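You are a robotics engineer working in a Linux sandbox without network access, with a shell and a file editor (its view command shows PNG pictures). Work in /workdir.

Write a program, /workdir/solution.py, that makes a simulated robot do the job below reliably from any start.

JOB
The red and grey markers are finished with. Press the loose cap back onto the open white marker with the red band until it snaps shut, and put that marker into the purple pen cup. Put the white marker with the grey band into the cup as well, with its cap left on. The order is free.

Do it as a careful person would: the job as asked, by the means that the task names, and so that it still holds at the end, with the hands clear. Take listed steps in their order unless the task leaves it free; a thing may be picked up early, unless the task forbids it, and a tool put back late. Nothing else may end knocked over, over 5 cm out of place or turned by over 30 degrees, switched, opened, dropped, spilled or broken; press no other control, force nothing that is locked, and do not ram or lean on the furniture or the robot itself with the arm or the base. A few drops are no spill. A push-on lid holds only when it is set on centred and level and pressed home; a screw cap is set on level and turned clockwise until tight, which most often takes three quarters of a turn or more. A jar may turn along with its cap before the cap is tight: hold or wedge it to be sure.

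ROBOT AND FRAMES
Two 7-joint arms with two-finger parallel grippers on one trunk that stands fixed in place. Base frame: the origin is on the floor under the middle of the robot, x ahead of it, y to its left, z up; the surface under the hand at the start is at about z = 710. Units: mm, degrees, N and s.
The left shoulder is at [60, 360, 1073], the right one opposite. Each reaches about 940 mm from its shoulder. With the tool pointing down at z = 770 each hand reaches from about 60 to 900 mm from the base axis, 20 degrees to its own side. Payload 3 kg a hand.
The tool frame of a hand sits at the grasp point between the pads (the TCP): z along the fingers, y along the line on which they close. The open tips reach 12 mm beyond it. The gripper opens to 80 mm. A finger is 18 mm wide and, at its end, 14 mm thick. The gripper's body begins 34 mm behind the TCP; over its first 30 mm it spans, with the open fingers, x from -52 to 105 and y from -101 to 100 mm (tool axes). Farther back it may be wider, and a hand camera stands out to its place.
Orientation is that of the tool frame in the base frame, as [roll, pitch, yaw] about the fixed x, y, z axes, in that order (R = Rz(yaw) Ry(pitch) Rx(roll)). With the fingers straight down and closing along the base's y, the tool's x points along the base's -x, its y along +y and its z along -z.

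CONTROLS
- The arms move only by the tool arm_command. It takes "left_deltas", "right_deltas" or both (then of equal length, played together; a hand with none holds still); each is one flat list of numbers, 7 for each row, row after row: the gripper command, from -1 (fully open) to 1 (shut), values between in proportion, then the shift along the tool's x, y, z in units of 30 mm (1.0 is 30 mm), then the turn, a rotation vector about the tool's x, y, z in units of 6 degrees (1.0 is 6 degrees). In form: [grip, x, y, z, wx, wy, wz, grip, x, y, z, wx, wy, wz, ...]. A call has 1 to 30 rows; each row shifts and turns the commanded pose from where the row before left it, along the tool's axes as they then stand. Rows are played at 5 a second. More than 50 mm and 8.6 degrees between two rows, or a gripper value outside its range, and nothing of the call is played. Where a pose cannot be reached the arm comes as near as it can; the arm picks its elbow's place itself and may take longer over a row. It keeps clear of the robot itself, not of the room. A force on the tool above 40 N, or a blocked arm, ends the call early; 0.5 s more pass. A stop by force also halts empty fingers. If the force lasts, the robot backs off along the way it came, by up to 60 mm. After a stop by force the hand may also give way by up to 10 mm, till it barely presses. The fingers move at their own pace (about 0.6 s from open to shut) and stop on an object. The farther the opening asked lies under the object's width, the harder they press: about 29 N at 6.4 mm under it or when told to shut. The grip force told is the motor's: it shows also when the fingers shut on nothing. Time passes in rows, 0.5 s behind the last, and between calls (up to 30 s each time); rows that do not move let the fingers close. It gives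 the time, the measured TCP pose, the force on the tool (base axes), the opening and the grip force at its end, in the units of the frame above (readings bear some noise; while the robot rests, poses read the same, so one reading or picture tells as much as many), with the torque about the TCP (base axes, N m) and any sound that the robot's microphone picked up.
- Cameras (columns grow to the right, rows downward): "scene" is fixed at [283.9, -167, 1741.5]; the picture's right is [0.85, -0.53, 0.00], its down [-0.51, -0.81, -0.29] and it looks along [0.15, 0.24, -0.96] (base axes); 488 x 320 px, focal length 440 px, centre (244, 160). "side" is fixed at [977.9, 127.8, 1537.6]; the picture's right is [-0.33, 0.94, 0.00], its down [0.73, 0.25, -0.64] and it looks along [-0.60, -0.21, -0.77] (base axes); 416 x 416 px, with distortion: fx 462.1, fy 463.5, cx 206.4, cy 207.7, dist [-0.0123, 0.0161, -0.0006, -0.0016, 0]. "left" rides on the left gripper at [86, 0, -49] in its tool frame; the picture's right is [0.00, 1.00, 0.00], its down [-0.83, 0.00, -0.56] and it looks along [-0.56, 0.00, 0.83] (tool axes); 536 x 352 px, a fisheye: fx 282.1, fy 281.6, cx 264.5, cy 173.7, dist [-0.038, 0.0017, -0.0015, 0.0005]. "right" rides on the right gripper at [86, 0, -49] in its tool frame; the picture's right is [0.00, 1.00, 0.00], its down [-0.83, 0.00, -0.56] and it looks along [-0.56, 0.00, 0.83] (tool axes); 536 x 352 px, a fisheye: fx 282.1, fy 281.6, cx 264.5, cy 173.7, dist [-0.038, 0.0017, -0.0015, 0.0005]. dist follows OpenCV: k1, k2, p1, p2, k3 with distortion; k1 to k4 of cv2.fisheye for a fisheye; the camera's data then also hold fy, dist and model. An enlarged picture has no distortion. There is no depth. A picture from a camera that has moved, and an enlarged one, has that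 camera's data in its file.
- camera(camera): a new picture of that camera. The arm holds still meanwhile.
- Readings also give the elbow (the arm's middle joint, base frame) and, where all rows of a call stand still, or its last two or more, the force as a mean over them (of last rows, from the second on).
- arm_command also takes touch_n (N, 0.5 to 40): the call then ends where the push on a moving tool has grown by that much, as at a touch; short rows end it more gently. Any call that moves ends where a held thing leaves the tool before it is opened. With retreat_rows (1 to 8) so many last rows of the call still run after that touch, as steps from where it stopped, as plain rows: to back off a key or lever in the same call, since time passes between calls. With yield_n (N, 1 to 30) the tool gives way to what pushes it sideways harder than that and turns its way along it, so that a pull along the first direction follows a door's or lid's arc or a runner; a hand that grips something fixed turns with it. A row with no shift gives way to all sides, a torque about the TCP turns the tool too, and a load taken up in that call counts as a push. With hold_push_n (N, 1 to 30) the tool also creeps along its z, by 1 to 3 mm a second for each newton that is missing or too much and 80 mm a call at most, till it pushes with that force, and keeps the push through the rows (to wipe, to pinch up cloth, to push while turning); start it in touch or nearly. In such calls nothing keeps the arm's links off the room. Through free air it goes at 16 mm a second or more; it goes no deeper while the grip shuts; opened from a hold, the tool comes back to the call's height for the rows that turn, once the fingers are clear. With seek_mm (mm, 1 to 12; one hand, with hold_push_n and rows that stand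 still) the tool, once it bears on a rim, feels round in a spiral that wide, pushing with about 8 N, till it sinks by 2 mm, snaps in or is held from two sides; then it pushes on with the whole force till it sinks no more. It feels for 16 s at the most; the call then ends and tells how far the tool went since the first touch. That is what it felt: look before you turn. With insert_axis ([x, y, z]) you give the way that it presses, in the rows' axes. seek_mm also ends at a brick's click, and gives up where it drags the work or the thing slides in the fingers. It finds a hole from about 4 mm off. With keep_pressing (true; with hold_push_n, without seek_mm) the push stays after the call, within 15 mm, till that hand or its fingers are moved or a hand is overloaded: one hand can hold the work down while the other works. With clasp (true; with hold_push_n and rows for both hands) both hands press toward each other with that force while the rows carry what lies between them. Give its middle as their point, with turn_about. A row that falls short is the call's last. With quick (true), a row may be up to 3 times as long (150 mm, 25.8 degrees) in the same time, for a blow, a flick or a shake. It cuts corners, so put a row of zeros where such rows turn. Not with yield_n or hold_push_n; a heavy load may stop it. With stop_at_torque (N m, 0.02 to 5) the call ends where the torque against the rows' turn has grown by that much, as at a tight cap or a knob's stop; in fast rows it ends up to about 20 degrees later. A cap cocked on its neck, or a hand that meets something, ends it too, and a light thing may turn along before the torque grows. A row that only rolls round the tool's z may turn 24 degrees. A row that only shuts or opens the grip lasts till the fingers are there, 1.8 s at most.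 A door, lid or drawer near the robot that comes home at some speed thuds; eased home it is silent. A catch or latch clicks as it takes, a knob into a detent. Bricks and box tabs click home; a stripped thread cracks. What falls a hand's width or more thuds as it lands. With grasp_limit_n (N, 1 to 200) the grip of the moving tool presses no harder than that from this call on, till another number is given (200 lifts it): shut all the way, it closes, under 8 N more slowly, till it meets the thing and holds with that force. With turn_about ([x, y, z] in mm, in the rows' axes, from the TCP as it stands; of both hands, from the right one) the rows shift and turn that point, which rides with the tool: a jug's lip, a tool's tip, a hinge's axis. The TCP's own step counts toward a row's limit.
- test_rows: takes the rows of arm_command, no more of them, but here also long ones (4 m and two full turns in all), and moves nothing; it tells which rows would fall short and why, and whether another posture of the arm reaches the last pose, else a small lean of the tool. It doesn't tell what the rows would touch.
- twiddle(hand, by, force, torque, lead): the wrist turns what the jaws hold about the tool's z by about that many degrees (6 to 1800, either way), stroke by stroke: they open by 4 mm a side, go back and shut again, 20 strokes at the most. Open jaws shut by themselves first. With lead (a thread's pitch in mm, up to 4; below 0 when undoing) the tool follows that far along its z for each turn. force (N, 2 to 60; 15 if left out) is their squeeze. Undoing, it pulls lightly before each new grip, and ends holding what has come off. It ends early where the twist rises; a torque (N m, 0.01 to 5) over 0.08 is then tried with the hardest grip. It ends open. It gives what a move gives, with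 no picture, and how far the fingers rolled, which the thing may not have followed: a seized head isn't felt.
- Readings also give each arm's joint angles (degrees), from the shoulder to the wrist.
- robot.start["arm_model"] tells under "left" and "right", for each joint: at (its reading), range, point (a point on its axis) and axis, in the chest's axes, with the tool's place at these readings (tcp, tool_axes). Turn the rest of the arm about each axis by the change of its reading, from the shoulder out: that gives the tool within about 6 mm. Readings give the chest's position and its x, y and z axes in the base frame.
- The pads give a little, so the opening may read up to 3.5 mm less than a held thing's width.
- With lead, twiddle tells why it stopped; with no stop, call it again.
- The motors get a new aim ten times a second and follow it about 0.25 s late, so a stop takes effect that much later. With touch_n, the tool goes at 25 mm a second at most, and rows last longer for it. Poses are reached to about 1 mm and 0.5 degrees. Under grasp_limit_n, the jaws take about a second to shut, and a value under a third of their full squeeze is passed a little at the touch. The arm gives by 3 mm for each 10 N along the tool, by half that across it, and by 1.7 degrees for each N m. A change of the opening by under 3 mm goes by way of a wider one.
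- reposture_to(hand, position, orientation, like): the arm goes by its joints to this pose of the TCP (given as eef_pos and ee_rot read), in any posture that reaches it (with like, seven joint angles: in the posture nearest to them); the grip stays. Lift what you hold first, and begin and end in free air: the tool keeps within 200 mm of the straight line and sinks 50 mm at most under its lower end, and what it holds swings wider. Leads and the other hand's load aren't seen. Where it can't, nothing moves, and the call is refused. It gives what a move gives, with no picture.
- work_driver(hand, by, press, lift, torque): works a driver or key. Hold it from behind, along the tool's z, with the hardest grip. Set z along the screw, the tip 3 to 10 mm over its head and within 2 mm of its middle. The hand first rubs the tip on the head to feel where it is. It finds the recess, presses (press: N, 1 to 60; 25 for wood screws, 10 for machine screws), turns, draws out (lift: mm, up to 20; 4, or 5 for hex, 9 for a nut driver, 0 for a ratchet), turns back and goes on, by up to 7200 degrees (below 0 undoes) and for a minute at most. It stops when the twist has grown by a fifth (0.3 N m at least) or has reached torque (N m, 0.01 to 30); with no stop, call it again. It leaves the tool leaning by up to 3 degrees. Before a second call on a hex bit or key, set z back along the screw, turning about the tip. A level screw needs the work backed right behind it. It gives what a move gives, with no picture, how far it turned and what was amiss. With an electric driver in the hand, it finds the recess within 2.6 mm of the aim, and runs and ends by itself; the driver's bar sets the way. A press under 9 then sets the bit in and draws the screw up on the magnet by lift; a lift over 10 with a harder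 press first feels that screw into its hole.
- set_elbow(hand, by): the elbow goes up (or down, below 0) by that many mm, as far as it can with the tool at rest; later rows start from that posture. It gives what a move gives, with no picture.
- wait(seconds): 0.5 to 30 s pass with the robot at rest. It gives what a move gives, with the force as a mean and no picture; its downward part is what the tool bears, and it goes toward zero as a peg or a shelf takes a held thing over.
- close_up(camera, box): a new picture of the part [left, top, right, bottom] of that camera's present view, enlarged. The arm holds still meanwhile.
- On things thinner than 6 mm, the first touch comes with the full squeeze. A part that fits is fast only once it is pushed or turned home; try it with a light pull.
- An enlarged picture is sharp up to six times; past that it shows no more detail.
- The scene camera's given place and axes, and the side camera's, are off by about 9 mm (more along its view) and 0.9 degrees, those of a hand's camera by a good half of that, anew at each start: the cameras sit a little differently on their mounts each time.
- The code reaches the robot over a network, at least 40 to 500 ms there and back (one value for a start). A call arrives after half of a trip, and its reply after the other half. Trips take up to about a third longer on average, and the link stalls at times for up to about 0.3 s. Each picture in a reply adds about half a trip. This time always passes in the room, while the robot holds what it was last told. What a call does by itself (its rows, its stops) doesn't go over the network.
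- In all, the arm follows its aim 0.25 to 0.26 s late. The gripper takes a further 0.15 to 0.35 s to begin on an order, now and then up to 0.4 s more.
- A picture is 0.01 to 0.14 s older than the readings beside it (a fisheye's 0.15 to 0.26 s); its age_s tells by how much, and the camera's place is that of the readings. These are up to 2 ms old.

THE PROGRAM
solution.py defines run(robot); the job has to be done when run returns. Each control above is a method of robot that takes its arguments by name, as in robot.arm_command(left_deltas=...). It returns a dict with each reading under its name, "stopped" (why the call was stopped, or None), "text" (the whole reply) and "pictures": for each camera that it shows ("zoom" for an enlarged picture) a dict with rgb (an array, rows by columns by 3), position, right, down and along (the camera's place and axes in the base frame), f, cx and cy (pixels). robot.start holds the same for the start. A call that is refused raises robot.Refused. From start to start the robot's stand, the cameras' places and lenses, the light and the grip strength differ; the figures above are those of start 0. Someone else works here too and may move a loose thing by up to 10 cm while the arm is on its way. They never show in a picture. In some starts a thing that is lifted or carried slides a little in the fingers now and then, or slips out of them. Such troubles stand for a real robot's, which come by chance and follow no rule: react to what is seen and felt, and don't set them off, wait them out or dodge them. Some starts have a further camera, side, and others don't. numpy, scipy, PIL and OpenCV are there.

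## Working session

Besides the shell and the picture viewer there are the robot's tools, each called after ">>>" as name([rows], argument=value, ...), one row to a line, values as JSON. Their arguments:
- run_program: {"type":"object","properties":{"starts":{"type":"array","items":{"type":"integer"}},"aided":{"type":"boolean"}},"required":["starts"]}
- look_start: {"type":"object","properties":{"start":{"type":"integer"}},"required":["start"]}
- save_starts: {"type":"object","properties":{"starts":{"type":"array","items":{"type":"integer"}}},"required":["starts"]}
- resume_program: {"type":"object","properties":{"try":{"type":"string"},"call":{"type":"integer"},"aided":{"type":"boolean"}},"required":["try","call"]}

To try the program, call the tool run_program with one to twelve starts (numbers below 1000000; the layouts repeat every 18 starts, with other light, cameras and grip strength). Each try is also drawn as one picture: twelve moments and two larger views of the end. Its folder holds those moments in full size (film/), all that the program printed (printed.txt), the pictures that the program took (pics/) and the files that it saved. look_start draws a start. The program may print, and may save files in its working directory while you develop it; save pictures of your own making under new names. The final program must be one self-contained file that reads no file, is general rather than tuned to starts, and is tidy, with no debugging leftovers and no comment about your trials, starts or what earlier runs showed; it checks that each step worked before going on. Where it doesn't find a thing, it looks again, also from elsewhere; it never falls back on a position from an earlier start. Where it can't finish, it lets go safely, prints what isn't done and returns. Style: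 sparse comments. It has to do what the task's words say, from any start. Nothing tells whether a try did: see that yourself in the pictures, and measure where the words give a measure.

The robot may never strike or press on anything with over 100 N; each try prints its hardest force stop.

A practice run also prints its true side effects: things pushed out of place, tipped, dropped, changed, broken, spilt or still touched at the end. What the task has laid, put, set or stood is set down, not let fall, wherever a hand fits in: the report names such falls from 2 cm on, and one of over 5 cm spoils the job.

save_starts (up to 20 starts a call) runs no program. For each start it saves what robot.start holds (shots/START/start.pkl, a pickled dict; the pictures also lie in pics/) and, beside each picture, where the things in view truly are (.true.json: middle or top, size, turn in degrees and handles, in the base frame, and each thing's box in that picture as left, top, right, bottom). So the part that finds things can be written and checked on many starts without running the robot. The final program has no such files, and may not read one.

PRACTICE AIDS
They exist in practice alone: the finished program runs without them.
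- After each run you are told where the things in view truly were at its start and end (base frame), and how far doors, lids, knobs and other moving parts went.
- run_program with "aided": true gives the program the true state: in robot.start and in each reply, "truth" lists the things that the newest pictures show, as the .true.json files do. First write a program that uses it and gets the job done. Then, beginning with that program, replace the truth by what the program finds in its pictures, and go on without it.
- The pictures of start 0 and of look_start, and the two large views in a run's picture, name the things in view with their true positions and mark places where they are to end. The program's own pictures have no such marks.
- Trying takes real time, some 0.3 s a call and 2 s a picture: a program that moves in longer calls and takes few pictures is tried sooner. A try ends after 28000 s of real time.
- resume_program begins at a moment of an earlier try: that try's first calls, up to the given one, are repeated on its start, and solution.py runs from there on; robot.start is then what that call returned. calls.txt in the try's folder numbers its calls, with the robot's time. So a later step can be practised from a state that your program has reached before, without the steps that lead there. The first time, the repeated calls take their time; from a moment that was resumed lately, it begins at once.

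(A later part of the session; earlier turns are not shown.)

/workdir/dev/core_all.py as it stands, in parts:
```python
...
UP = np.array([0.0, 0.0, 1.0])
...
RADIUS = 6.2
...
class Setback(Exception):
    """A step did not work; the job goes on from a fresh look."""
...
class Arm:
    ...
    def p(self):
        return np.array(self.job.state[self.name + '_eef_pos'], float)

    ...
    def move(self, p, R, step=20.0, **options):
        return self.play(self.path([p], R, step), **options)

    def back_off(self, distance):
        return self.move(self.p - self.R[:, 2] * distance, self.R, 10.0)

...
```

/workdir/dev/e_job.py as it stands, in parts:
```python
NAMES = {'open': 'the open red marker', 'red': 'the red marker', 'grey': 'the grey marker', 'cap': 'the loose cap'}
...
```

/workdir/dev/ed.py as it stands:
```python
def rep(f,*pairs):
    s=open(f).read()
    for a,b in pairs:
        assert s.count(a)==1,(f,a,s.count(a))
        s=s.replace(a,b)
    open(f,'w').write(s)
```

```bash
cd /workdir/dev && cat c_arm.py e_job.py
```

```text
class Arm:
    """One arm with its camera; load is the rod that it holds, in the tool's frame."""

    def __init__(self, job, name):
        self.job, self.name = job, name
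        self.side = 1 if name == 'left' else -1
        self.shoulder = np.add(job.state['chest position'], job.state['arm_model'][name]['point'][0])
        self.posture = list(job.state[name + '_joint angles'])
        self.lens = dict(job.state['pictures'][name])
        self.mount = np.zeros(6)
        self.opening = 80.0
        self.load = None

    @property
    def other(self):
        return self.job.arms[self.name == 'left']

    @property
    def p(self):
        return np.array(self.job.state[self.name + '_eef_pos'], float)

    @property
    def R(self):
        return Rotation.from_euler('xyz', self.job.state[self.name + '_ee_rot'], degrees=True).as_matrix()

    @property
    def yaw(self):
        """The tool's yaw, with as many full turns as the last joint is wound."""
        wound = bearing(self.p - self.shoulder) + self.side * self.job.state[self.name + '_joint angles'][6]
        return wound + wrap(lean_and_yaw(self.R)[1] - wound)

    @property
    def width(self):
        return self.job.state[self.name + '_width']

    @property
    def holding(self):
        return self.opening == 0 and 7.0 < self.width < 16.0

    @property
    def held(self):
        return self.load.carried(self.p, self.R)

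    def stretch(self, p, R):
        """Distance from the shoulder to the wrist at this pose."""
        line = p - 210 * R[:, 2] - self.shoulder
        along = line @ R[:, 2]
        return np.hypot(along, np.linalg.norm(line - along * R[:, 2]) - 88)

    def wrist_turn(self, p, R):
        """How far the last joint would stand from the middle of its range, and the yaw it takes."""
        middle = bearing(p - self.shoulder) - 45 * self.side
        off = wrap(lean_and_yaw(R)[1] - middle)
        return abs(off), middle + off

    def play(self, poses, **options):
        """Run through the poses; True if nothing stopped the arm."""
        for i in range(0, len(poses), 30):
            rows, p, R = [], self.p, self.R
            for q, Q in poses[i:i + 30]:
                spin = Rotation.from_matrix(R.T @ Q).as_rotvec(degrees=True)
                rows += [1 - self.opening / 40, *(R.T @ (q - p) / 30), *(spin / 6)]
                p, R = q, Q
            if self.job.call('arm_command', **{self.name + '_deltas': [float(v) for v in rows]}, **options)['stopped']:
                return False
            if np.linalg.norm(self.p - p) > 10 or np.trace(self.R.T @ R) < 2.99:
                return False
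        return True

    def path(self, corners, R, step):
        """Poses along the corners that end at rest, turning the way the wrist allows."""
        points = np.array([self.p, *corners], float)
        lean0, lean1 = lean_and_yaw(self.R)[0], lean_and_yaw(R)[0]
        yaw = self.yaw
        spin = self.wrist_turn(points[-1], R)[1] - yaw
        if abs(wrap(spin)) < 30:
            spin = wrap(spin)
        legs = np.linalg.norm(np.diff(points, axis=0), axis=1) / step + 1e-6
        main = len(legs) // 2
        legs[main] = max(legs[main], (abs(spin) + np.degrees(np.linalg.norm(lean1 - lean0))) / 6.5)
        marks = np.r_[0, np.cumsum(legs)]
        pace = np.r_[0.5, np.ones(int(marks[-1])), 0.5, 0.2]
        poses = []
        for t in np.cumsum(pace) / pace.sum() * marks[-1]:
            k = np.clip((t - marks[main]) / legs[main], 0, 1)
            place = np.array([np.interp(t, marks, axis) for axis in points.T])
            poses.append((place, turn(lean0 + k * (lean1 - lean0)) @ down(yaw + k * spin)))
        return poses

    def move(self, p, R, step=20.0, **options):
        return self.play(self.path([p], R, step), **options)

    def back_off(self, distance):
        return self.move(self.p - self.R[:, 2] * distance, self.R, 10.0)

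    def settle(self, p, R):
        for _ in range(3):
            if np.linalg.norm(p - self.p) > 0.7:
                self.move(self.p + 0.8 * (p - self.p), R, 3.0)

    def grip(self, opening):
        self.opening = opening
        for _ in range(3):
            if abs(self.width - opening) < 2.0 or self.holding:
                break
            self.play([(self.p, self.R)])

    def release(self, opening):
        self.job.last_seen[self.load.kind], self.load = self.held.middle, None
        self.grip(opening)

    def camera(self, data):
        """The picture, placed by the tool's reading."""
        return Picture({**data, 'position': self.p + self.R @ CAMERA_AT}, self.mount)

    def picture(self):
        return self.camera(self.job.call('camera', camera=self.name)['pictures'][self.name])

    def close_up(self, points, margin):
        """An enlarged picture of the points and margin mm around them."""
        right, along = self.R[:, 1], self.R @ CAMERA_ALONG
        camera = self.camera({**self.lens, 'right': right, 'down': np.cross(along, right), 'along': along})
        points = np.atleast_2d(points)
        pixels = camera.project(points)
        pad = margin * camera.focal[0] / np.linalg.norm(points - camera.eye, axis=1).min()
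        half = np.clip(np.ptp(pixels, axis=0).max() / 2 + pad, 40, camera.size.min() / 2 - 1)
        middle = np.clip((pixels.min(0) + pixels.max(0)) / 2, half, camera.size - half)
        box = [int(v) for v in (*(middle - half), *(middle + half))]
        return self.camera(self.job.call('close_up', camera=self.name, box=box)['pictures']['zoom'])


NAMES = {'open': 'the open red marker', 'red': 'the red marker', 'grey': 'the grey marker', 'cap': 'the loose cap'}
CONVINCING = {'open': 1.3, 'red': 1.2, 'grey': 1.2, 'cap': 1.25}
OUTLOOKS = [(560, 0), (650, -170), (650, 170), (420, -120), (420, 120), (500, -400), (500, 400)]


class Job:
    def __init__(self, robot):
        self.robot, self.state, self.heard = robot, dict(robot.start), ''
        self.arms = [Arm(self, 'left'), Arm(self, 'right')]
        self.table = 710.0
        self.cup = self.cup_views = self.bare = None
        self.last_seen, self.blocked, self.failed_grasps, self.decoys = {}, [], [], []
        self.tries = 0

    def call(self, control, **arguments):
        try:
            reply = getattr(self.robot, control)(**arguments)
        except self.robot.Refused as refusal:
            raise Stuck(f'the robot refused a move ({refusal})')
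        self.state.update(reply)
        self.heard += str(reply.get('heard', ''))
        for arm in self.arms:
            if arm.load and not arm.holding:
                kind, self.last_seen[arm.load.kind], arm.load = arm.load.kind, arm.held.middle, None
                raise Setback(f'{NAMES[kind]} slipped out')
        return reply

    def persist(self, step, *arguments):
        """Run the step until it has worked; returns what stood in its way, or None."""
        stuck = 0
        for self.tries in range(16):
            try:
                if self.tries:
                    self.disengage()
                if stuck == 2:
                    self.finish()
                return step(*arguments)
            except Hopeless as setback:
                return str(setback)
            except Setback as setback:
                trouble, stuck = str(setback), stuck % 2 + 1 if isinstance(setback, Stuck) else 0
        return trouble

    def carrier(self, kind):
        return next((arm for arm in self.arms if arm.load and arm.load.kind == kind), None)

    # Getting about

    def fits(self, points, clearance):
        near_cup = False if self.cup is None else apart(points, self.cup) < 62 + clearance / 2
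        return (points[:, 2] > self.table + clearance / 2 + np.where(near_cup, 138, clearance / 2)).all()

    def travel(self, arm, p, R):
        """Straight if the way is clear, else up, across and down, no higher than need be."""
        shape = np.vstack([HAND, np.array([[0, -1, 0], [0, 1, 0]]) * (arm.opening / 2 + 14) + UP * FINGERTIP,
                           *([arm.load.point(np.linspace(*SPAN[arm.load.kind], 6))] if arm.load else [])])
        for height in 0.0, *(max(arm.p[2], p[2]) + np.arange(0, 300, 10)):
            corners = [at_height(arm.p, height), at_height(p, height), p] if height else [p]
            poses = arm.path(corners, R, 22.0 if arm.load else 35.0)
            if all(self.fits(q + shape @ Q.T, 30) for q, Q in poses if q[2] > height - 1):
                break
        return arm.play(poses)

    def go(self, arm, p, R):
        if not self.travel(arm, p, R):
            arm.move(arm.p + UP * 30, arm.R)
            raise Stuck(f'the {arm.name} hand did not get to its place')

    def park(self, arm):
        home = np.array([480.0, 520.0 * arm.side, self.table + 290])
        if np.linalg.norm(arm.p - home) > 20:
            self.travel(arm, home, down(0))
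            if abs(self.state[arm.name + '_joint angles'][0] - arm.posture[0]) > 35 or apart(arm.p, home) > 20:
                self.call('reposture_to', hand=arm.name, position=home.tolist(), orientation=[180, 0, 180], like=arm.posture)

    def make_way(self, arm, place, clearance=250):
        """Keep this arm clear of the other one's work at that place."""
        if not arm.load:
            self.park(arm)
        elif (arm.p - place)[1] * arm.side < clearance:
            aside = place[1] + (clearance + 30) * arm.side
            self.go(arm, np.array([max(arm.p[0], 560), aside, max(arm.p[2], self.table + 55)]), arm.R)

    def disengage(self):
        close = np.linalg.norm(self.arms[0].p - self.arms[1].p) < 150
        for arm in sorted(self.arms, key=lambda arm: bool(arm.load and not arm.load.lengthwise)):
            if not arm.load:
                arm.grip(max(arm.opening, 22.0))
            if close or arm.p[2] < self.table + (40 if arm.load else 170):
                arm.back_off(60)

    # Looking

    def look_at(self, target, distance, yaw=0, pitch=-34, arm=None):
        """Bring the camera of a free hand to look at the target, by default straight down."""
        arm = arm or min(self.arms, key=lambda arm: (arm.load is not None, apart(arm.shoulder, target)))
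        for lean in np.arange(pitch, 20, 8):
            R = down(yaw, lean)
            p = target - R @ (CAMERA_ALONG * distance + CAMERA_AT)
            if arm.stretch(p, R) < 695:
                break
        self.make_way(arm.other, p)
        if not arm.load:
            arm.opening = 80.0
        if not self.travel(arm, p, R) and apart(arm.p, p) > 40:
            self.park(arm)
            self.travel(arm, p, R)
        return arm

    def calibrate(self):
        """Find the hand cameras' offsets and the table's height on a richly patterned patch."""
        picture = self.look_at(at_height(OUTLOOKS[0], self.table), 400).picture()
        self.bare = bare_table(picture, self.table)
        ground = TABLE_GRID + UP * self.table
        pattern = picture.sample(ground, ndimage.gaussian_gradient_magnitude(np.ptp(picture.logs, axis=2), 0.8))
        pattern = ndimage.gaussian_filter(np.minimum(pattern, 0.08) * picture.shows(ground, 5), 40 / CELL)
        pattern *= np.exp(-(apart(ground, np.array([450.0, 0, 0])) / 400) ** 2)
        for place in cup_guesses(picture, self.table)[:1]:
            pattern *= apart(ground, place) > 200
            self.cup = place
        patch = ground.reshape(-1, 3)[np.argmax(pattern)]
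        views = []
        for hand in (1, 0):
            arm = self.arms[hand]
            for yaw, pitch, distance in (-30, -5, 260), (30, -40, 200), (90, -5, 260), (150, -20, 220):
                self.look_at(patch, distance + 15 * self.tries, -arm.side * (yaw - 15 * self.tries), pitch, arm)
                views.append((hand, arm.close_up(patch, distance / 2)))
        fit = fit_mounts(views, self.table)
        if fit is not None:
            (self.arms[0].mount, self.arms[1].mount), self.table = fit
        elif self.tries < 2:
            raise Setback('the cameras could not be matched')

    def find_cup(self):
        for outlook in [None] * (self.cup is not None) + OUTLOOKS:
            places = [self.cup] if outlook is None else cup_guesses(
                self.look_at(at_height(outlook, self.table), 400).picture(), self.table)
            for place in places:
                arm = self.look_at(place + UP * 60, 260)
                place, clarity = fit_cup([arm.close_up(place + UP * CUP_HEIGHT, 110)], place, 64.0)
                if clarity > 0.25:
                    self.cup = place
                    return arm
        raise Hopeless('the purple cup was not found')

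    def survey_cup(self):
        """Look into the cup from all sides."""
        arm, views = self.find_cup(), []
        for offset in [np.zeros(3), *circle(52, 6) @ turn(UP * np.pi / 6)]:
            views.append(self.look_at(self.cup + offset + UP * 60, 240, arm=arm).close_up(self.cup + UP * 70, 68))
        self.cup, _ = fit_cup(views, self.cup, 8.0)
        self.cup_views, self.blocked = views, []

    def in_cup(self, kind):
        self.survey_cup()
        return stands_in_cup(self.cup_views, kind, self.cup).score > 0.42

    def locate(self, kind):
        """Where the thing is on the table, searched for from where it was last."""
        views = [(outlook, 0, -34) for outlook in OUTLOOKS] + [(outlook, 180, 0) for outlook in OUTLOOKS[:3]]
        if kind in self.last_seen:
            views = [(self.last_seen[kind], *way) for way in ((0, -34), (0, 0), (180, 0), (90, 0), (-90, 0))] + views
        for place, yaw, pitch in views:
            arm = self.look_at(at_height(place, self.table), 300 if kind == 'cap' else 380, yaw, pitch)
            picture = arm.picture()
            others = [self.cup + UP * np.arange(0, 140, 20)[:, None]]
            if arm.other.load:
                others.append(arm.other.held.point(np.linspace(*SPAN[arm.other.load.kind], 20)))
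            rods = [rod for rod in find_rods(picture, kind, self.table) if rod.score > 0.5 and not any(
                picture.overlaps(rod.middle, points, size) for points, size in zip(others, (45, 12)))]
            rods = [rod for guess in rods[:3] for rod in find_rods(arm.close_up(guess.ends, 25), kind, self.table)]
            rods = [rod for rod in rods if sum(apart(rod.middle, decoy) < 15 for decoy in self.decoys) < 2]
            best = max(rods, key=lambda rod: rod.score, default=None)
            if best and best.score > CONVINCING[kind]:
                self.last_seen[kind] = best.middle
                return best
        raise Hopeless(f'{NAMES[kind]} was not found')

    def measure_load(self, arm, hidden=TAIL):
        """Correct the load's place in the hand by the other hand's camera."""
        picture = arm.other.close_up(arm.held.point([hidden, CAP_TOP]), 20)
        for reach in 7.5, 20.0:
            rod = refine([picture], arm.held, arm.R[:, 1], reach, reach, strict=False, hidden=hidden)
            if rod.score > 0.9:
                arm.load = rod.between_fingers(arm.p, arm.R)
                return

    # Taking and putting down

    def grasp_pose(self, rod, yaw, pitch, mark):
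        if rod.lengthwise:
            return rod.point(CAP_TOP - 7.5), down(yaw, pitch)
        R = down(bearing(rod.axis) + yaw, pitch)
        rise = 0.7 - RADIUS + FINGERTIP * abs(R[2, 2]) + 9 * abs(R[2, 0])
        return rod.point(MIDDLE[rod.kind] + mark) + R[:, 2] * rise / R[2, 2], R

    def best_grasp(self, rod):
        """The arm, its grasp, and whether the thing can be worked with as it is then held."""
        options = []
        for arm, flip, skew, pitch, mark in itertools.product(
                self.arms, range(0, 360, 90 if rod.lengthwise else 180), (0, -12, 12, -24, 24), (0, 12, -15, -30),
                (0,) if rod.kind == 'cap' else (0, -12, -24, -40, 20, 40)):
            p, R = self.grasp_pose(rod, flip + skew, pitch, mark)
            stretch, twist = arm.stretch(p, R), arm.wrist_turn(p, R)[0]
            if stretch < 703 and twist < 156 and self.fits(p + HAND @ R.T, 4):
                handy = rod.kind == 'cap' or (flip == 0 and pitch >= 0 and -24 <= mark <= 0)
                cost = (300 * (arm.load is not None) + 100 * (not handy) + 2 * abs(skew) + abs(pitch) + abs(mark) / 2
                        + stretch / 20 + max(twist - 110, 0) / 2 + rod.lengthwise * abs(wrap(flip)) / 10)
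                grasp = flip + skew, pitch, mark
                cost += 12 * sum(a == b for failed in self.failed_grasps for a, b in zip(failed, (arm, *grasp)))
                options.append((cost, arm, grasp, handy))
        if not options:
            raise Hopeless(f'{NAMES[rod.kind]} is out of reach')
        return min(options, key=lambda option: option[0])[1:]

    def pick(self, arm, rod, grasp):
        self.make_way(arm.other, rod.middle)
        arm.grip(32.0)
        p, R = self.grasp_pose(rod, *grasp)
        self.failed_grasps.append((arm, *grasp))
        self.go(arm, p + UP * 90, R)
        for height in 35, 14:
            picture = arm.close_up(rod.ends, 20) if rod.kind == 'cap' else arm.picture()
            rod = refine([picture], rod, UP, 4.5, 0.0 if rod.lengthwise else 4.0)
            if rod.score < 0.7:
                self.failed_grasps = []
                self.decoys.append(rod.middle)
                raise Setback(f'{NAMES[rod.kind]} is no longer where it was')
            p, R = self.grasp_pose(rod, *grasp)
            if not arm.move(p + UP * height, R, 12.0, **({'touch_n': 5} if height < 20 else {})):
                raise Setback(f'the way to {NAMES[rod.kind]} was blocked')
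        arm.settle(p + UP * 14, R)
        if arm.move(p + UP * 4, R, 4.0, touch_n=4):
            arm.move(p, R, 1.5, touch_n=4)
        if arm.p[2] > p[2] + 4:
            raise Setback(f'the way to {NAMES[rod.kind]} was blocked')
        arm.grip(0.0)
        if not arm.holding:
            raise Setback(f'the fingers missed {NAMES[rod.kind]}')
        arm.load, self.failed_grasps = rod.between_fingers(arm.p, arm.R), []
        arm.move(arm.p + UP * 40, R, 12.0)

    def bare_spot(self, radius):
        """A free place on the table that both hands reach well."""
        others = [apart(TABLE_GRID, place) - 50 for kind, place in self.last_seen.items() if not self.carrier(kind)]
        room = np.min([self.bare, apart(TABLE_GRID, self.cup) - 200 + radius, *others], axis=0)
        cost = np.linalg.norm((TABLE_GRID - [610, 0, 0]) * [3, 1, 0], axis=-1) - 6 * np.minimum(room, radius)
        return TABLE_GRID.reshape(-1, 3)[np.argmin(cost)]

    def lay_down(self, arm):
        load = arm.load
        place = at_height(self.bare_spot(50 if load.kind == 'cap' else 85), self.table + RADIUS)
        if load.kind == 'cap' and load.lengthwise:
            p, R = load.tool_pose(down(0), place - UP * (MOUTH + RADIUS), UP)
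        elif load.lengthwise:
            axis = down(0, -60) @ load.axis
            p, R = load.tool_pose(down(0, -60), place - axis * TAIL, axis)
        else:
            R = down(0 if load.axis[0] < 0 else -180)
            p, R = load.tool_pose(R, place - heading(0) * MIDDLE[load.kind], heading(0))
        self.make_way(arm.other, place)
        self.go(arm, p + UP * 40, R)
        if arm.move(p + UP * 8, R, 6.0, touch_n=3):
            arm.move(p - UP * 3, R, 1.5, touch_n=3)
        arm.release(32.0)
        arm.move(arm.p + UP * 60, R, 10.0)

    def fetch(self, kind):
        """The arm that holds the thing, picked up if need be."""
        if self.carrier(kind):
            return self.carrier(kind)
        rod = self.locate(kind)
        arm, grasp, handy = self.best_grasp(rod)
        if arm.load:
            self.lay_down(arm)
        self.pick(arm, rod, grasp)
        if not handy:
            self.lay_down(arm)
            raise Setback(f'{NAMES[kind]} lay awkwardly')
        return arm

    # Work between the hands

    def stage(self, holder, height):
        """Where the hands meet: near the marker, and clear of a cap that is already held."""
        y = holder.other.p[1] + 255 * holder.side if holder.other.load else np.clip(holder.held.at[1], -200, 200)
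        return np.array([600.0, np.clip(y, -280, 280), self.table + height])

    def line_up(self, holder, grip):
        """Hold the marker up and bring the other hand in line with it; returns that hand's pose for each gap."""
        taker = holder.other
        if grip.lengthwise:
            place, R = self.stage(holder, 80), down(-90 * holder.side, 45)
            facing = frame(R[:, 0], -heading(0))
        else:
            place, R = self.stage(holder, 320), down(-70 * holder.side, 90)
            facing = down(70 * holder.side, 90) if grip.axis[0] < 0 else down(70 * holder.side + 180, -90)

        def pose(gap, aside=0.0):
            return (taker.load or grip).tool_pose(facing, holder.held.point(gap) + facing[:, 1] * aside, holder.held.axis)

        self.make_way(taker, place, 200)
        self.go(holder, *holder.load.tool_pose(R, place, -R[:, 0]))
        p, R = pose(44)
        self.go(taker, p - R[:, 2] * (20 if grip.lengthwise else 70), R)
        taker.move(p, R, 8.0)
        self.measure_load(holder, hidden=10.0)
        return pose

    def let_go(self, holder):
        """Leave the marker to the other hand."""
        taker = holder.other
        taker.load = holder.held.between_fingers(taker.p, taker.R)
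        holder.release(40.0)
        holder.back_off(70)
        self.measure_load(taker)

    def hand_over(self, holder):
        taker = holder.other
        taker.grip(32.0)
        pose = self.line_up(holder, Rod(holder.load.kind, UP * (CAP_TOP - 7), -UP))
        if not taker.move(*pose(0), 5.0, touch_n=5):
            raise Setback('the hand met the marker')
        taker.settle(*pose(0))
        taker.grip(0.0)
        if not taker.holding:
            raise Setback('the fingers missed the marker')
        self.let_go(holder)
        return taker

    def press_cap(self, holder, pose):
        """Centre the cap on the nib and press it home; True once it is fast."""
        taker = holder.other
        for aside in 0.0, 2.5, -2.5:
            taker.move(*pose(29), 4.0)
            error = mouth_error(holder.close_up(taker.held.point(MOUTH), 12), holder.held, taker.held)
            taker.load = taker.held._replace(at=taker.held.at + error).between_fingers(taker.p, taker.R)
            taker.settle(*pose(28, aside))
            self.heard = ''
            taker.move(*pose(8, aside), 3.0, touch_n=4)
            if (taker.held.at - holder.held.at) @ holder.held.axis < 18:
                taker.move(*pose(-14, aside), 1.5, touch_n=9)
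            taker.move(taker.p + holder.held.axis * 3, taker.R, 2.0)
            if 'snap' in self.heard or not taker.move(*pose(32, aside), 3.0, touch_n=4):
                return True
        return False

    def cap_marker(self):
        if self.carrier('red'):
            return
        for kind in 'open', 'cap', 'open':
            holder = self.fetch(kind)
        taker = holder.other
        if not taker.load:
            raise Setback('one hand had to serve for both the marker and the cap')
        if not self.press_cap(holder, self.line_up(holder, taker.load)):
            self.disengage()
            self.empty_hands()
            raise Setback('the cap did not snap on')
        holder.load = holder.load._replace(kind='red')
        self.last_seen.clear()
        if taker.load.lengthwise:
            self.let_go(holder)
        else:
            taker.release(40.0)
            taker.back_off(80)

    def insert(self, arm, spare_another):
        foot, rim = best_channel(cup_room(self.cup_views, self.cup), self.blocked, spare_another)
        axis = unit(rim - foot)
        R = min((frame(-axis, heading(bearing(rim) + side)) for side in (90, -90)),
                key=lambda R: arm.wrist_turn(self.cup, R)[0] + abs(wrap(lean_and_yaw(R)[1] - arm.yaw)) / 2)

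        def pose(height):
            return arm.load.tool_pose(R, self.cup + foot + axis * (height - TAIL), axis)

        self.park(arm.other)
        self.go(arm, *pose(158))
        place, clarity = fit_cup([arm.close_up(self.cup + UP * CUP_HEIGHT, 75)], self.cup, 12.0)
        if clarity < 0.15 or apart(place, self.cup) > 4:
            self.cup_views = None
            raise Setback('the cup has moved')
        arm.settle(*pose(150))
        if arm.move(*pose(36), 8.0, touch_n=4):
            arm.move(*pose(-4), 3.0, touch_n=3)
        if arm.held.point(TAIL)[2] > self.table + CUP_FLOOR + 18:
            self.blocked.append((foot, rim))
            arm.move(*pose(158), 8.0)
            raise Setback('the way into the cup was blocked')
        arm.release(22.0)
        arm.back_off(60)

    def stow(self, kind):
        if not self.carrier(kind) and apart(self.last_seen.get(kind, np.inf), self.cup) < 100 and self.in_cup(kind):
            return
        if self.cup_views is None:
            self.survey_cup()
        arm = self.fetch(kind)
        if not arm.load.lengthwise:
            arm = self.hand_over(arm)
        self.insert(arm, spare_another=kind == 'red')
        if not self.in_cup(kind):
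            raise Setback(f'{NAMES[kind]} does not show in the cup')

    def empty_hands(self):
        for arm in self.arms:
            if arm.load:
                self.lay_down(arm)

    def finish(self):
        self.empty_hands()
        for arm in self.arms:
            self.park(arm)


def run(robot):
    job = Job(robot)
    unready = job.persist(job.calibrate) or job.persist(job.survey_cup)
    uncapped = unready or job.persist(job.cap_marker)
    red_out = uncapped or job.persist(job.stow, 'red')
    job.persist(job.empty_hands)
    grey_out = unready or job.persist(job.stow, 'grey')
    not_clear = job.persist(job.finish)
    for trouble, task in ((uncapped, 'capping the red marker'), (red_out, 'putting the red marker into the cup'),
                          (grey_out, 'putting the grey marker into the cup'), (not_clear, 'clearing the hands')):
        if trouble:
            print(f'Not done: {task}; {trouble}.')
```

```bash
cd /workdir && ls; ls runs 2>/dev/null | tail -20; cat dev/lg.sh; cat dev/build.sh; cat dev/spy.py; cat dev/ev.py; cat dev/x2.py
```

```text
__pycache__
dev
pics
runs
shots
solution.py
start0
v
013_start17
013_start21
013_start23
013_start24
014_start14
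014_start18
016_start14
016_start15
016_start19
016_start20
017_start15
017_start19
017_start20
017_start22
019_start25
019_start26
019_start28
019_start31
019_start35
019_start36
#!/bin/bash
# lg.sh run from-pattern : compact log
sed -e 's/ F\[[^]]*\]//' -e 's/<_run_module_as_main//' -e 's/stopped in row \([0-9]*\) ([a-z]* hand): the force on the tool changed.*/TOUCH \1/' -e 's/hardest press of base.*//' /workdir/runs/$1/log.txt | awk "/${2:-travel}/{p=1} p" | grep -v "${3:-close_up<\|look_at<survey\|settle\|picture<}" | cut -c1-${4:-180}
#!/bin/bash
cd /workdir/dev
cat a_head.py b1_cal.py b2_rod.py b3_cup.py c_arm.py e_job.py > core_all.py
if [ "$1" = final ]; then cp core_all.py ../solution.py; else cat core_all.py spy.py "$@" > ../solution.py; fi
python -m py_compile ../solution.py && wc -l ../solution.py


import pickle as _pk, sys as _sys, time as _time
class Spy:
    def __init__(self, robot):
        self._r = robot; self.start = robot.start; self.Refused = robot.Refused
        self.shots = []; self.f = open('log.txt', 'w'); self.n = 0; self.st = dict(robot.start); self.T = {}
    def log(self, *a):
        print(*a, file=self.f); self.f.flush()
    def save(self):
        _pk.dump(self.shots, open('shots.pkl', 'wb'))
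    def __getattr__(self, name):
        fn = getattr(self._r, name)
        def call(**kw):
            rep = fn(**kw); self.n += 1; self.st.update(rep); st = self.st
            fr = _sys._getframe(1); stack = []
            while fr and len(stack) < 7:
                if fr.f_code.co_name not in ('play', 'call', '<listcomp>', '<module>', '<genexpr>', 'persist', 'run', '_run_code', 'go', 'w', '_run_module_as_main'): stack.append(fr.f_code.co_name)
                fr = fr.f_back
            tag = '<'.join(stack[:4])
            h = kw.get('camera') or kw.get('hand') or ('left' if 'left_deltas' in kw else 'right' if 'right_deltas' in kw else None)
            extra = [l for l in rep['text'].split('\n') if not l.startswith(('left_', 'right_', 'time', 'chest', 'left joints', 'right joints', 'stops so', 'taken')) and 'times; it has' not in l]
            line = f"{self.n} {st['time']:.0f}s {tag}"
            if h in ('left', 'right'):
                line += f" {h[0]} {np.round(st[h + '_eef_pos']).astype(int).tolist()} w{st[h + '_width']}"
                if name == 'arm_command': line += f" F{st[h + '_force']} j{np.round(st[h + '_joint angles']).astype(int).tolist()}"
            self.log(line.replace(', ', ','), *[e[:170] for e in extra])
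            poses = {a: (np.array(st[a + '_eef_pos']), Rotation.from_euler('xyz', st[a + '_ee_rot'], degrees=True).as_matrix(), st[a + '_width']) for a in ('left', 'right')}
            for c, p in rep.get('pictures', {}).items():
                self.shots.append(dict(p, rgb=np.array(p['rgb']), tag=tag, cam=h, n=self.n, truth=rep.get('truth'), poses=poses, table=_J[0].table if _J else 710, cup=_J[0].cup if _J else None, mount=[a.mount for a in _J[0].arms if a.name == h][0] if _J else None))
            if rep.get('pictures'):
                self.T = {t['name']: np.array(t['centre'], float) for t in rep.get('truth') or []}
            return rep
        return call

_J, _S = [], []
def _r(v, k=1): return np.round(v, k).tolist()
def _wrap(name, show):
    fn = globals()[name]
    def w(*a, **k):
        t = _time.process_time(); out = fn(*a, **k)
        if _sys._getframe(1).f_code.co_name not in ('find_rods', 'stands_in_cup'):
            _S[0].log(f'    {name}', show(out, *a).replace(', ', ','), f'{_time.process_time() - t:.1f}s' * (_time.process_time() - t > 1))
        return out
    globals()[name] = w
def _rod(r, *a):
    t = _S[0].T.get({'cap': 'red marker cap', 'grey': 'grey marker'}.get(r.kind, 'red marker'))
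    return f'{r.kind} {r.score:.2f} {_r(r.middle, 0)} {_r(r.axis, 2)}' + (f' err{_r(r.middle - t)}' if t is not None else '') + (f' moved{_r(r.middle - a[1].middle)} {np.degrees(np.linalg.norm(swing(r.axis, a[1].axis))):.1f}d' if len(a) > 1 and isinstance(a[1], Rod) else '')
_wrap('refine', _rod); _wrap('stands_in_cup', _rod)
_wrap('find_rods', lambda o, *a: ' | '.join(f'{r.score:.2f} {_r(r.middle[:2], 0)}' for r in o[:4]))
_wrap('mouth_error', lambda o, *a: f'{_r(o)}')
_wrap('fit_cup', lambda o, *a: f'{_r(o[0])} {o[1]:.2f}')
_wrap('best_channel', lambda o, *a: f'{_r(o[0][:2])} {_r(o[1][:2])}')
_wrap('fit_mounts', lambda o, *a: 'NONE' if o is None else f'{_r(o[0][:, :3])} {o[1]:.1f}')
def _init(self, *a):
    Exception.__init__(self, *a); _S[0].log('  SETBACK', *a)
Setback.__init__ = _init
_ji = Job.__init__
def _jinit(self, robot): _ji(self, robot); _J[:] = [self]
Job.__init__ = _jinit
_run = run
def run(robot):
    robot = Spy(robot); _S[:] = [robot]
    try: globals().get('dev', _run)(robot)
    except Exception as e:
        import traceback; robot.log(traceback.format_exc()); print('EXC', e)
    robot.save()
import sys,re,glob
# events: setbacks with the lines before, channels, in-cup scores, odd stops
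for d in [x for a in sys.argv[1:] for x in sorted(glob.glob('/workdir/runs/'+a+'*'))]:
    L=[re.sub(r' F\[.*?\] j\[.*?\]','',l.rstrip()) for l in open(d+'/log.txt')]
    print('==',d.split('/')[-1],open(d+'/printed.txt').read().strip()[:300])
    out=[]
    for i,l in enumerate(L):
        if 'SETBACK' in l: print('  ',L[i-1].strip()[:130],'=>',l.strip()[8:])
        elif 'best_channel' in l: out.append(l.split(None,1)[1])
        elif 'stands_in' in l: out.append(' '.join(l.split()[1:3]+[w for w in l.split() if w.startswith('err')]))
        elif 'NONE' in l or 'Trace' in l or (re.search('stopped|reach|thud',l) and not re.search('snap|move<insert|left the tool',l) and 'SETBACK' not in L[min(i+1,len(L)-1)]): print('   !',l[:170])
    print('  ',' '.join(out))

def dev(robot):
    job = Job(robot)
    job.persist(job.calibrate); job.persist(job.find_cup); job.persist(job.fetch, 'open'); job.persist(job.fetch, 'cap')
    taker = job.carrier('cap')
    rng = np.random.default_rng(int(abs(robot.start['pictures']['left']['rgb'].mean() * 1000)) % 100000)
    job.go(taker, np.array([630, taker.p[1], 830.]), down(rng.uniform(-90, 60), rng.choice([-20, 30])))
    taker.release(60); taker.back_off(30); robot.log('DROPPED', job.heard)
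    robot.log('END', job.persist(job.cap_marker))
    job.persist(job.survey_cup)
    robot.log('END', job.persist(job.stow, 'red'))
    job.persist(job.finish)
```

```bash
cd /workdir && grep -n "pick" runs/019_start26/log.txt | sed -n '1,60p' | cut -c1-260 | tail -32; echo; for r in runs/019_*; do echo $r; grep "grip<pick" $r/log.txt | cut -c1-120; done
```

```text
58:50 101s picture<pick<fetch<cap_marker r [683,-181,757] w31.7
60:51 103s move<pick<fetch<cap_marker r [681,-182,738] w31.7 F[0.0,0.4,0.8] j[4,48,13,101,-18,33,10]
61:52 105s move<settle<pick<fetch r [682,-181,735] w31.7 F[-0.2,0.2,-0.6] j[3,49,13,100,-18,33,10]
62:53 106s move<settle<pick<fetch r [681,-182,736] w31.7 F[-0.7,-0.6,1.4] j[3,48,13,101,-18,32,9]
63:54 107s move<settle<pick<fetch r [682,-181,737] w31.7 F[0.9,-0.8,1.1] j[4,48,13,101,-18,33,10]
64:55 109s move<pick<fetch<cap_marker r [682,-181,726] w31.7 F[0.0,-0.5,0.5] j[4,50,12,100,-18,32,10]
65:56 111s move<pick<fetch<cap_marker r [683,-180,722] w31.7 F[-0.6,-0.7,-0.5] j[4,50,13,100,-18,32,9]
66:57 112s grip<pick<fetch<cap_marker r [683,-180,722] w11.5 F[-0.3,-0.1,-0.1] j[4,50,13,100,-18,32,9]
67:58 114s move<pick<fetch<cap_marker r [682,-181,763] w11.5 F[0.0,0.7,-0.5] j[3,45,14,102,-17,35,9]
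78:65 124s travel<make_way<pick<fetch r [684,-349,765] w11.5 F[0.2,-0.1,0.6] j[-12,42,12,108,-16,32,-6]
79:66 126s grip<pick<fetch<cap_marker l [604,0,921] w31.8 F[0.1,-0.2,0.0] j[27,49,2,66,14,96,27]
80:67 128s travel<pick<fetch<cap_marker l [618,-68,820] w31.8 F[0.3,0.3,0.1] j[40,46,-4,89,4,46,36]
81:68 128s close_up<pick<fetch<cap_marker l [618,-68,820] w31.8
83:69 131s move<pick<fetch<cap_marker l [617,-69,768] w31.8 F[0.3,-0.8,-0.8] j[40,51,-3,87,4,42,36]
84:70 131s close_up<pick<fetch<cap_marker l [617,-69,768] w31.8
86:71 133s move<pick<fetch<cap_marker l [619,-69,746] w31.8 F[0.0,0.5,-0.2] j[40,54,-3,85,4,40,35]
87:72 135s move<pick<fetch<cap_marker l [618,-69,736] w31.8 F[0.4,0.4,0.0] j[40,56,-3,84,4,41,36]
88:73 136s move<pick<fetch<cap_marker l [620,-68,732] w31.8 F[0.2,0.2,-0.2] j[40,56,-3,84,4,40,35]
89:74 138s grip<pick<fetch<cap_marker l [620,-68,732] w11.5 F[0.2,0.7,-0.1] j[40,56,-3,84,4,40,35]
90:75 140s move<pick<fetch<cap_marker l [619,-68,772] w11.5 F[-0.9,-0.2,0.0] j[40,51,-3,87,4,42,36]
150:123 229s grip<pick<fetch<stow l [602,-2,1000] w32.1 F[-0.7,-0.9,0.5] j[17,46,18,61,5,103,34]
151:124 235s travel<pick<fetch<stow l [328,-84,813] w32.1 F[-0.6,0.0,0.3] j[27,26,29,132,-27,28,-12]
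152:125 235s picture<pick<fetch<stow l [328,-84,813] w32.1
154:126 238s move<pick<fetch<stow l [333,-83,758] w32.1 F[-0.3,-0.2,1.0] j[32,34,22,129,-33,23,-7]
155:127 238s picture<pick<fetch<stow l [333,-83,758] w32.1
157:128 240s move<pick<fetch<stow l [332,-85,737] w32.1 F[0.5,0.6,0.2] j[35,37,20,128,-36,21,-5]
158:129 241s move<settle<pick<fetch l [330,-84,736] w32.1 F[0.3,0.2,0.3] j[34,37,20,128,-35,21,-6]
159:130 243s move<pick<fetch<stow l [331,-84,727] w32.1 F[0.1,-0.3,-0.3] j[35,38,19,127,-36,20,-5]
160:131 244s move<pick<fetch<stow l [331,-84,722] w32.2 F[0.0,0.0,1.8] j[35,39,18,127,-36,19,-4]
161:132 246s grip<pick<fetch<stow l [332,-84,722] w28.2 F[-0.6,0.0,0.0] j[35,39,18,127,-36,20,-4] stopped in row 1 (left hand): the force on the tool passed its limit at 40 N (the readings are from after the stop); the commanded pose is now the measured one
162:133 247s grip<pick<fetch<stow l [331,-84,722] w11.7 F[-0.5,1.5,0.2] j[35,39,18,127,-36,19,-4]
163:134 249s move<pick<fetch<stow l [331,-83,763] w11.7 F[-0.2,0.4,-0.7] j[32,33,23,130,-33,23,-7]

runs/019_start25
46 87s grip<pick<fetch<cap_marker r [482,-521,999] w31.9 F[0.0,0.6,-0.3] j[-19,-11,-2,142,0,48,-21]
54 99s grip<pick<fetch<cap_marker r [680,-131,722] w11.6 F[-0.4,-0.5,-0.4] j[11,51,10,96,-15,33,12]
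66 119s grip<pick<fetch<cap_marker r [683,-280,1004] w32.1 F[0.5,0.6,-0.1] j[-2,36,11,75,-2,96,9]
75 130s grip<pick<fetch<cap_marker r [676,-280,723] w11.6 F[0.1,0.3,0.4] j[-1,46,8,106,-12,28,-1]
82 139s grip<pick<fetch<cap_marker l [601,0,924] w31.5 F[-0.8,-0.3,-0.7] j[14,50,24,68,0,94,34]
90 149s grip<pick<fetch<cap_marker l [618,-21,732] w11.7 F[0.4,0.3,0.7] j[23,53,13,93,-17,36,44]
137 233s grip<pick<fetch<stow l [600,0,1003] w31.9 F[0.0,-0.7,-0.4] j[2,53,47,61,-14,104,44]
145 247s grip<pick<fetch<stow l [330,-34,723] w11.7 F[0.1,-0.4,0.7] j[9,44,37,131,-66,28,12]
runs/019_start26
46 95s grip<pick<fetch<cap_marker r [481,-519,1000] w31.7 F[0.2,-0.8,0.7] j[-25,-11,4,143,1,48,-21]
57 112s grip<pick<fetch<cap_marker r [683,-180,722] w11.5 F[-0.3,-0.1,-0.1] j[4,50,13,100,-18,32,9]
66 126s grip<pick<fetch<cap_marker l [604,0,921] w31.8 F[0.1,-0.2,0.0] j[27,49,2,66,14,96,27]
74 138s grip<pick<fetch<cap_marker l [620,-68,732] w11.5 F[0.2,0.7,-0.1] j[40,56,-3,84,4,40,35]
123 229s grip<pick<fetch<stow l [602,-2,1000] w32.1 F[-0.7,-0.9,0.5] j[17,46,18,61,5,103,34]
132 246s grip<pick<fetch<stow l [332,-84,722] w28.2 F[-0.6,0.0,0.0] j[35,39,18,127,-36,20,-4] stopped in row 1 (left han
133 247s grip<pick<fetch<stow l [331,-84,722] w11.7 F[-0.5,1.5,0.2] j[35,39,18,127,-36,19,-4]
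runs/019_start28
51 94s grip<pick<fetch<cap_marker r [651,-169,1003] w32.6 F[0.5,0.0,0.1] j[1,34,20,79,-3,93,20]
61 107s grip<pick<fetch<cap_marker r [681,-181,722] w11.5 F[0.1,0.8,0.0] j[2,50,14,100,-20,32,11]
70 119s grip<pick<fetch<cap_marker l [602,1,924] w32.1 F[0.6,-0.1,0.3] j[14,50,23,67,1,94,34]
81 133s grip<pick<fetch<cap_marker l [617,-69,732] w11.6 F[0.4,0.3,0.7] j[26,57,14,84,-18,41,47]
129 215s grip<pick<fetch<stow l [602,-1,1002] w32.1 F[0.1,0.2,1.1] j[4,53,45,60,-13,105,43]
139 232s grip<pick<fetch<stow l [330,-84,724] w12.1 F[1.0,0.1,0.8] j[14,48,38,124,-63,31,12]
runs/019_start31
46 94s grip<pick<fetch<cap_marker r [479,-521,999] w32.2 F[0.4,-0.2,0.2] j[-22,-11,2,143,1,48,-21]
57 110s grip<pick<fetch<cap_marker r [683,-131,1004] w32.4 F[-0.5,0.4,0.1] j[8,44,17,62,-2,100,22]
66 122s grip<pick<fetch<cap_marker r [631,-166,722] w11.5 F[-0.1,-0.3,0.8] j[5,45,12,111,-19,26,12]
74 134s grip<pick<fetch<cap_marker l [602,0,921] w32.1 F[0.0,0.6,-0.4] j[27,48,2,67,14,95,26]
84 148s grip<pick<fetch<cap_marker l [619,-18,732] w11.3 F[-0.2,0.2,0.5] j[37,52,-3,93,4,35,31]
94 167s grip<pick<fetch<cap_marker r [648,-275,1001] w32.3 F[1.0,0.2,0.1] j[-17,39,34,76,-12,103,17]
103 180s grip<pick<fetch<cap_marker r [613,-293,722] w11.6 F[0.0,0.2,-0.4] j[-22,44,25,118,-42,26,-1]
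113 198s grip<pick<fetch<cap_marker r [646,-281,1001] w31.9 F[-1.0,-0.2,0.2] j[-23,42,42,77,-16,104,20]
121 210s grip<pick<fetch<cap_marker r [616,-359,723] w11.3 F[-0.5,0.5,0.0] j[-30,45,26,119,-44,27,35]
169 301s grip<pick<fetch<stow l [601,-1,1001] w31.8 F[-0.3,-0.2,-0.9] j[15,46,22,62,3,103,35]
178 317s grip<pick<fetch<stow l [331,-34,723] w11.4 F[-0.5,0.6,0.5] j[30,36,18,134,-42,15,-4]
runs/019_start35
51 96s grip<pick<fetch<cap_marker r [650,-172,1006] w31.9 F[0.1,-0.6,0.2] j[-3,35,24,79,-5,93,22]
60 109s grip<pick<fetch<cap_marker r [682,-181,722] w11.4 F[0.0,-0.9,-0.1] j[0,51,16,99,-24,34,13]
69 122s grip<pick<fetch<cap_marker l [602,1,922] w32.3 F[0.2,0.0,0.0] j[27,48,2,67,14,95,26]
80 137s grip<pick<fetch<cap_marker l [616,-68,732] w11.4 F[-0.2,0.3,-0.6] j[40,56,-3,85,4,39,35]
128 225s grip<pick<fetch<stow l [603,0,1002] w31.9 F[0.4,0.3,0.0] j[16,46,21,61,4,103,35]
138 243s grip<pick<fetch<stow l [332,-84,722] w11.3 F[0.8,-1.5,-0.6] j[33,39,20,127,-39,20,-3]
runs/019_start36
45 82s grip<pick<fetch<cap_marker r [600,-1,1003] w31.8 F[-0.4,0.3,0.2] j[17,45,18,62,6,103,33]
56 94s grip<pick<fetch<cap_marker r [642,-80,1002] w31.7 F[0.8,-0.2,0.9] j[12,32,15,82,0,83,26]
66 107s grip<pick<fetch<cap_marker r [693,-160,723] w11.6 F[0.0,0.2,0.5] j[8,52,10,96,-14,34,8]
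73 118s grip<pick<fetch<cap_marker l [604,0,921] w32.1 F[-0.6,-1.0,0.2] j[24,49,8,66,11,95,28]
81 129s grip<pick<fetch<cap_marker l [620,30,733] w11.6 F[0.2,-0.7,-0.4] j[30,48,0,100,-1,32,32]
129 220s grip<pick<fetch<stow l [481,519,1000] w32.0 F[-0.4,0.6,-1.6] j[-27,-11,7,143,2,49,-22]
137 233s grip<pick<fetch<stow l [332,17,723] w11.6 F[0.1,-0.2,0.0] j[32,32,12,141,-43,9,-5]
```

```bash
cd /workdir && grep -h "fit_mounts" runs/01[0-9]_*/log.txt | awk '{print $3}' | tr '\n' ' '; echo; grep -B2 "grip<pick" runs/01[3-9]_*/log.txt | grep "move<pick" | grep ",72[0-5]\]" | sed -e 's/ j\[.*\]//' -e 's/runs.//' -e 's/move<pick<fetch<[a-z_]*//' | cut -c1-150 | awk '{print $4,$6,$7,$8}' | tr '\n' ';'
```

```text
709.9 709.9 709.6 709.7 710.1 709.9 709.6 709.8 709.4 709.8 709.7 709.6 709.9 709.7 710.2 709.3 710.0 710.2 709.6 710.1 709.8 710.5 709.8 
[725,-64,723] F[-0.4,-0.3,-0.2]  ;[331,-35,724] F[-0.1,0.0,0.6]  ;[697,-129,724] F[-0.3,0.8,0.3]  ;[691,-163,724] F[0.2,0.1,0.3]  ;[686,-234,723] F[-0.7,-0.7,1.3]  ;[650,-292,723] F[0.0,-0.4,-0.7]  ;[332,-83,724] F[0.4,-0.2,0.5]  ;[682,-181,724] F[0.5,0.7,0.2]  ;[331,-84,723] F[0.7,0.4,0.6]  ;[680,-82,723] F[-0.5,-0.6,0.6]  ;[659,-228,724] F[0.8,0.2,0.3]  ;[330,14,725] F[0.7,0.4,0.3]  ;[682,-181,724] F[-0.4,-0.2,0.5]  ;[668,-241,725] F[0.2,-0.2,-0.7]  ;[647,-298,724] F[0.0,0.2,0.2]  ;[618,-194,725] F[0.0,-0.2,0.2]  ;[332,-83,724] F[-0.1,-0.1,-0.1]  ;[760,-93,723] F[-0.7,0.1,0.0]  ;[331,15,723] F[-0.3,-0.4,-0.7]  ;[681,-180,723] F[-0.7,0.2,-0.4]  ;[633,-150,724] F[0.3,0.4,-0.3]  ;[681,-181,722] F[-0.5,-0.2,-0.2]  ;[682,-133,723] F[1.3,0.0,0.5]  ;[504,-153,723] F[-0.3,0.0,1.4]  ;[681,-132,722] F[0.2,0.0,0.5]  ;[597,-254,724] F[-0.4,-0.6,0.4]  ;[598,-254,724] F[-0.4,0.0,0.1]  ;[618,-59,722] F[0.6,-0.9,1.0]  ;[679,-182,723] F[0.3,-0.3,-0.9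]  ;[680,-130,723] F[-0.1,0.2,0.6]  ;[615,118,722] F[0.1,-0.5,-1.1] stopped in;[614,116,725] F[0.2,-0.4,-0.5]  ;[616,118,723] F[-0.3,0.2,0.4]  ;[681,-131,724] F[0.8,0.6,0.1]  ;[631,-6,723] F[-0.2,0.5,-0.1]  ;[680,-182,722] F[-0.6,-0.5,2.9]  ;[616,-65,722] F[-0.4,0.4,0.0]  ;[681,-132,723] F[0.3,0.1,-0.5]  ;[628,-40,723] F[0.8,0.0,0.3]  ;[680,-131,723] F[-0.1,-0.7,0.9]  ;[676,-280,723] F[0.0,0.2,-0.1]  ;[331,-33,723] F[-0.1,0.4,0.4]  ;[683,-180,722] F[-0.6,-0.7,-0.5]  ;[331,-84,722] F[0.0,0.0,1.8]  ;[681,-181,722] F[-0.5,-0.6,-0.9]  ;[331,-85,724] F[0.2,0.3,-0.5]  ;[631,-166,722] F[0.3,-0.3,-0.9]  ;[613,-293,723] F[0.1,0.8,0.9]  ;[616,-359,724] F[-0.3,-0.5,0.1]  ;[331,-33,723] F[-0.2,1.0,-0.4]  ;[682,-181,722] F[-0.4,-0.2,-1.1]  ;[332,-84,722] F[0.4,0.1,0.5] stopped in;[693,-160,723] F[0.6,-0.2,-0.2]  ;[332,17,723] F[-0.7,-1.0,0.0]  ;
```

```bash
cd /workdir/dev && python - <<'E'
from ed import rep
rep('e_job.py',
("rise = 0.7 - RADIUS", "rise = 1.7 - RADIUS"),
("""        if arm.move(p + UP * 4, R, 4.0, touch_n=4):
            arm.move(p, R, 1.5, touch_n=4)
        if arm.p[2] > p[2] + 4:
            raise Setback(f'the way to {NAMES[rod.kind]} was blocked')
""", """        if not (arm.move(p + UP * 4, R, 4.0, touch_n=4) and arm.move(p, R, 1.5, touch_n=4)):
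            arm.back_off(1.5)
        if arm.p[2] > p[2] + 4:
            raise Setback(f'the way to {NAMES[rod.kind]} was blocked')
"""),
(".score > 0.42", ".score > 0.4"))
E
./build.sh x2.py
```

```text
1158 ../solution.py
```

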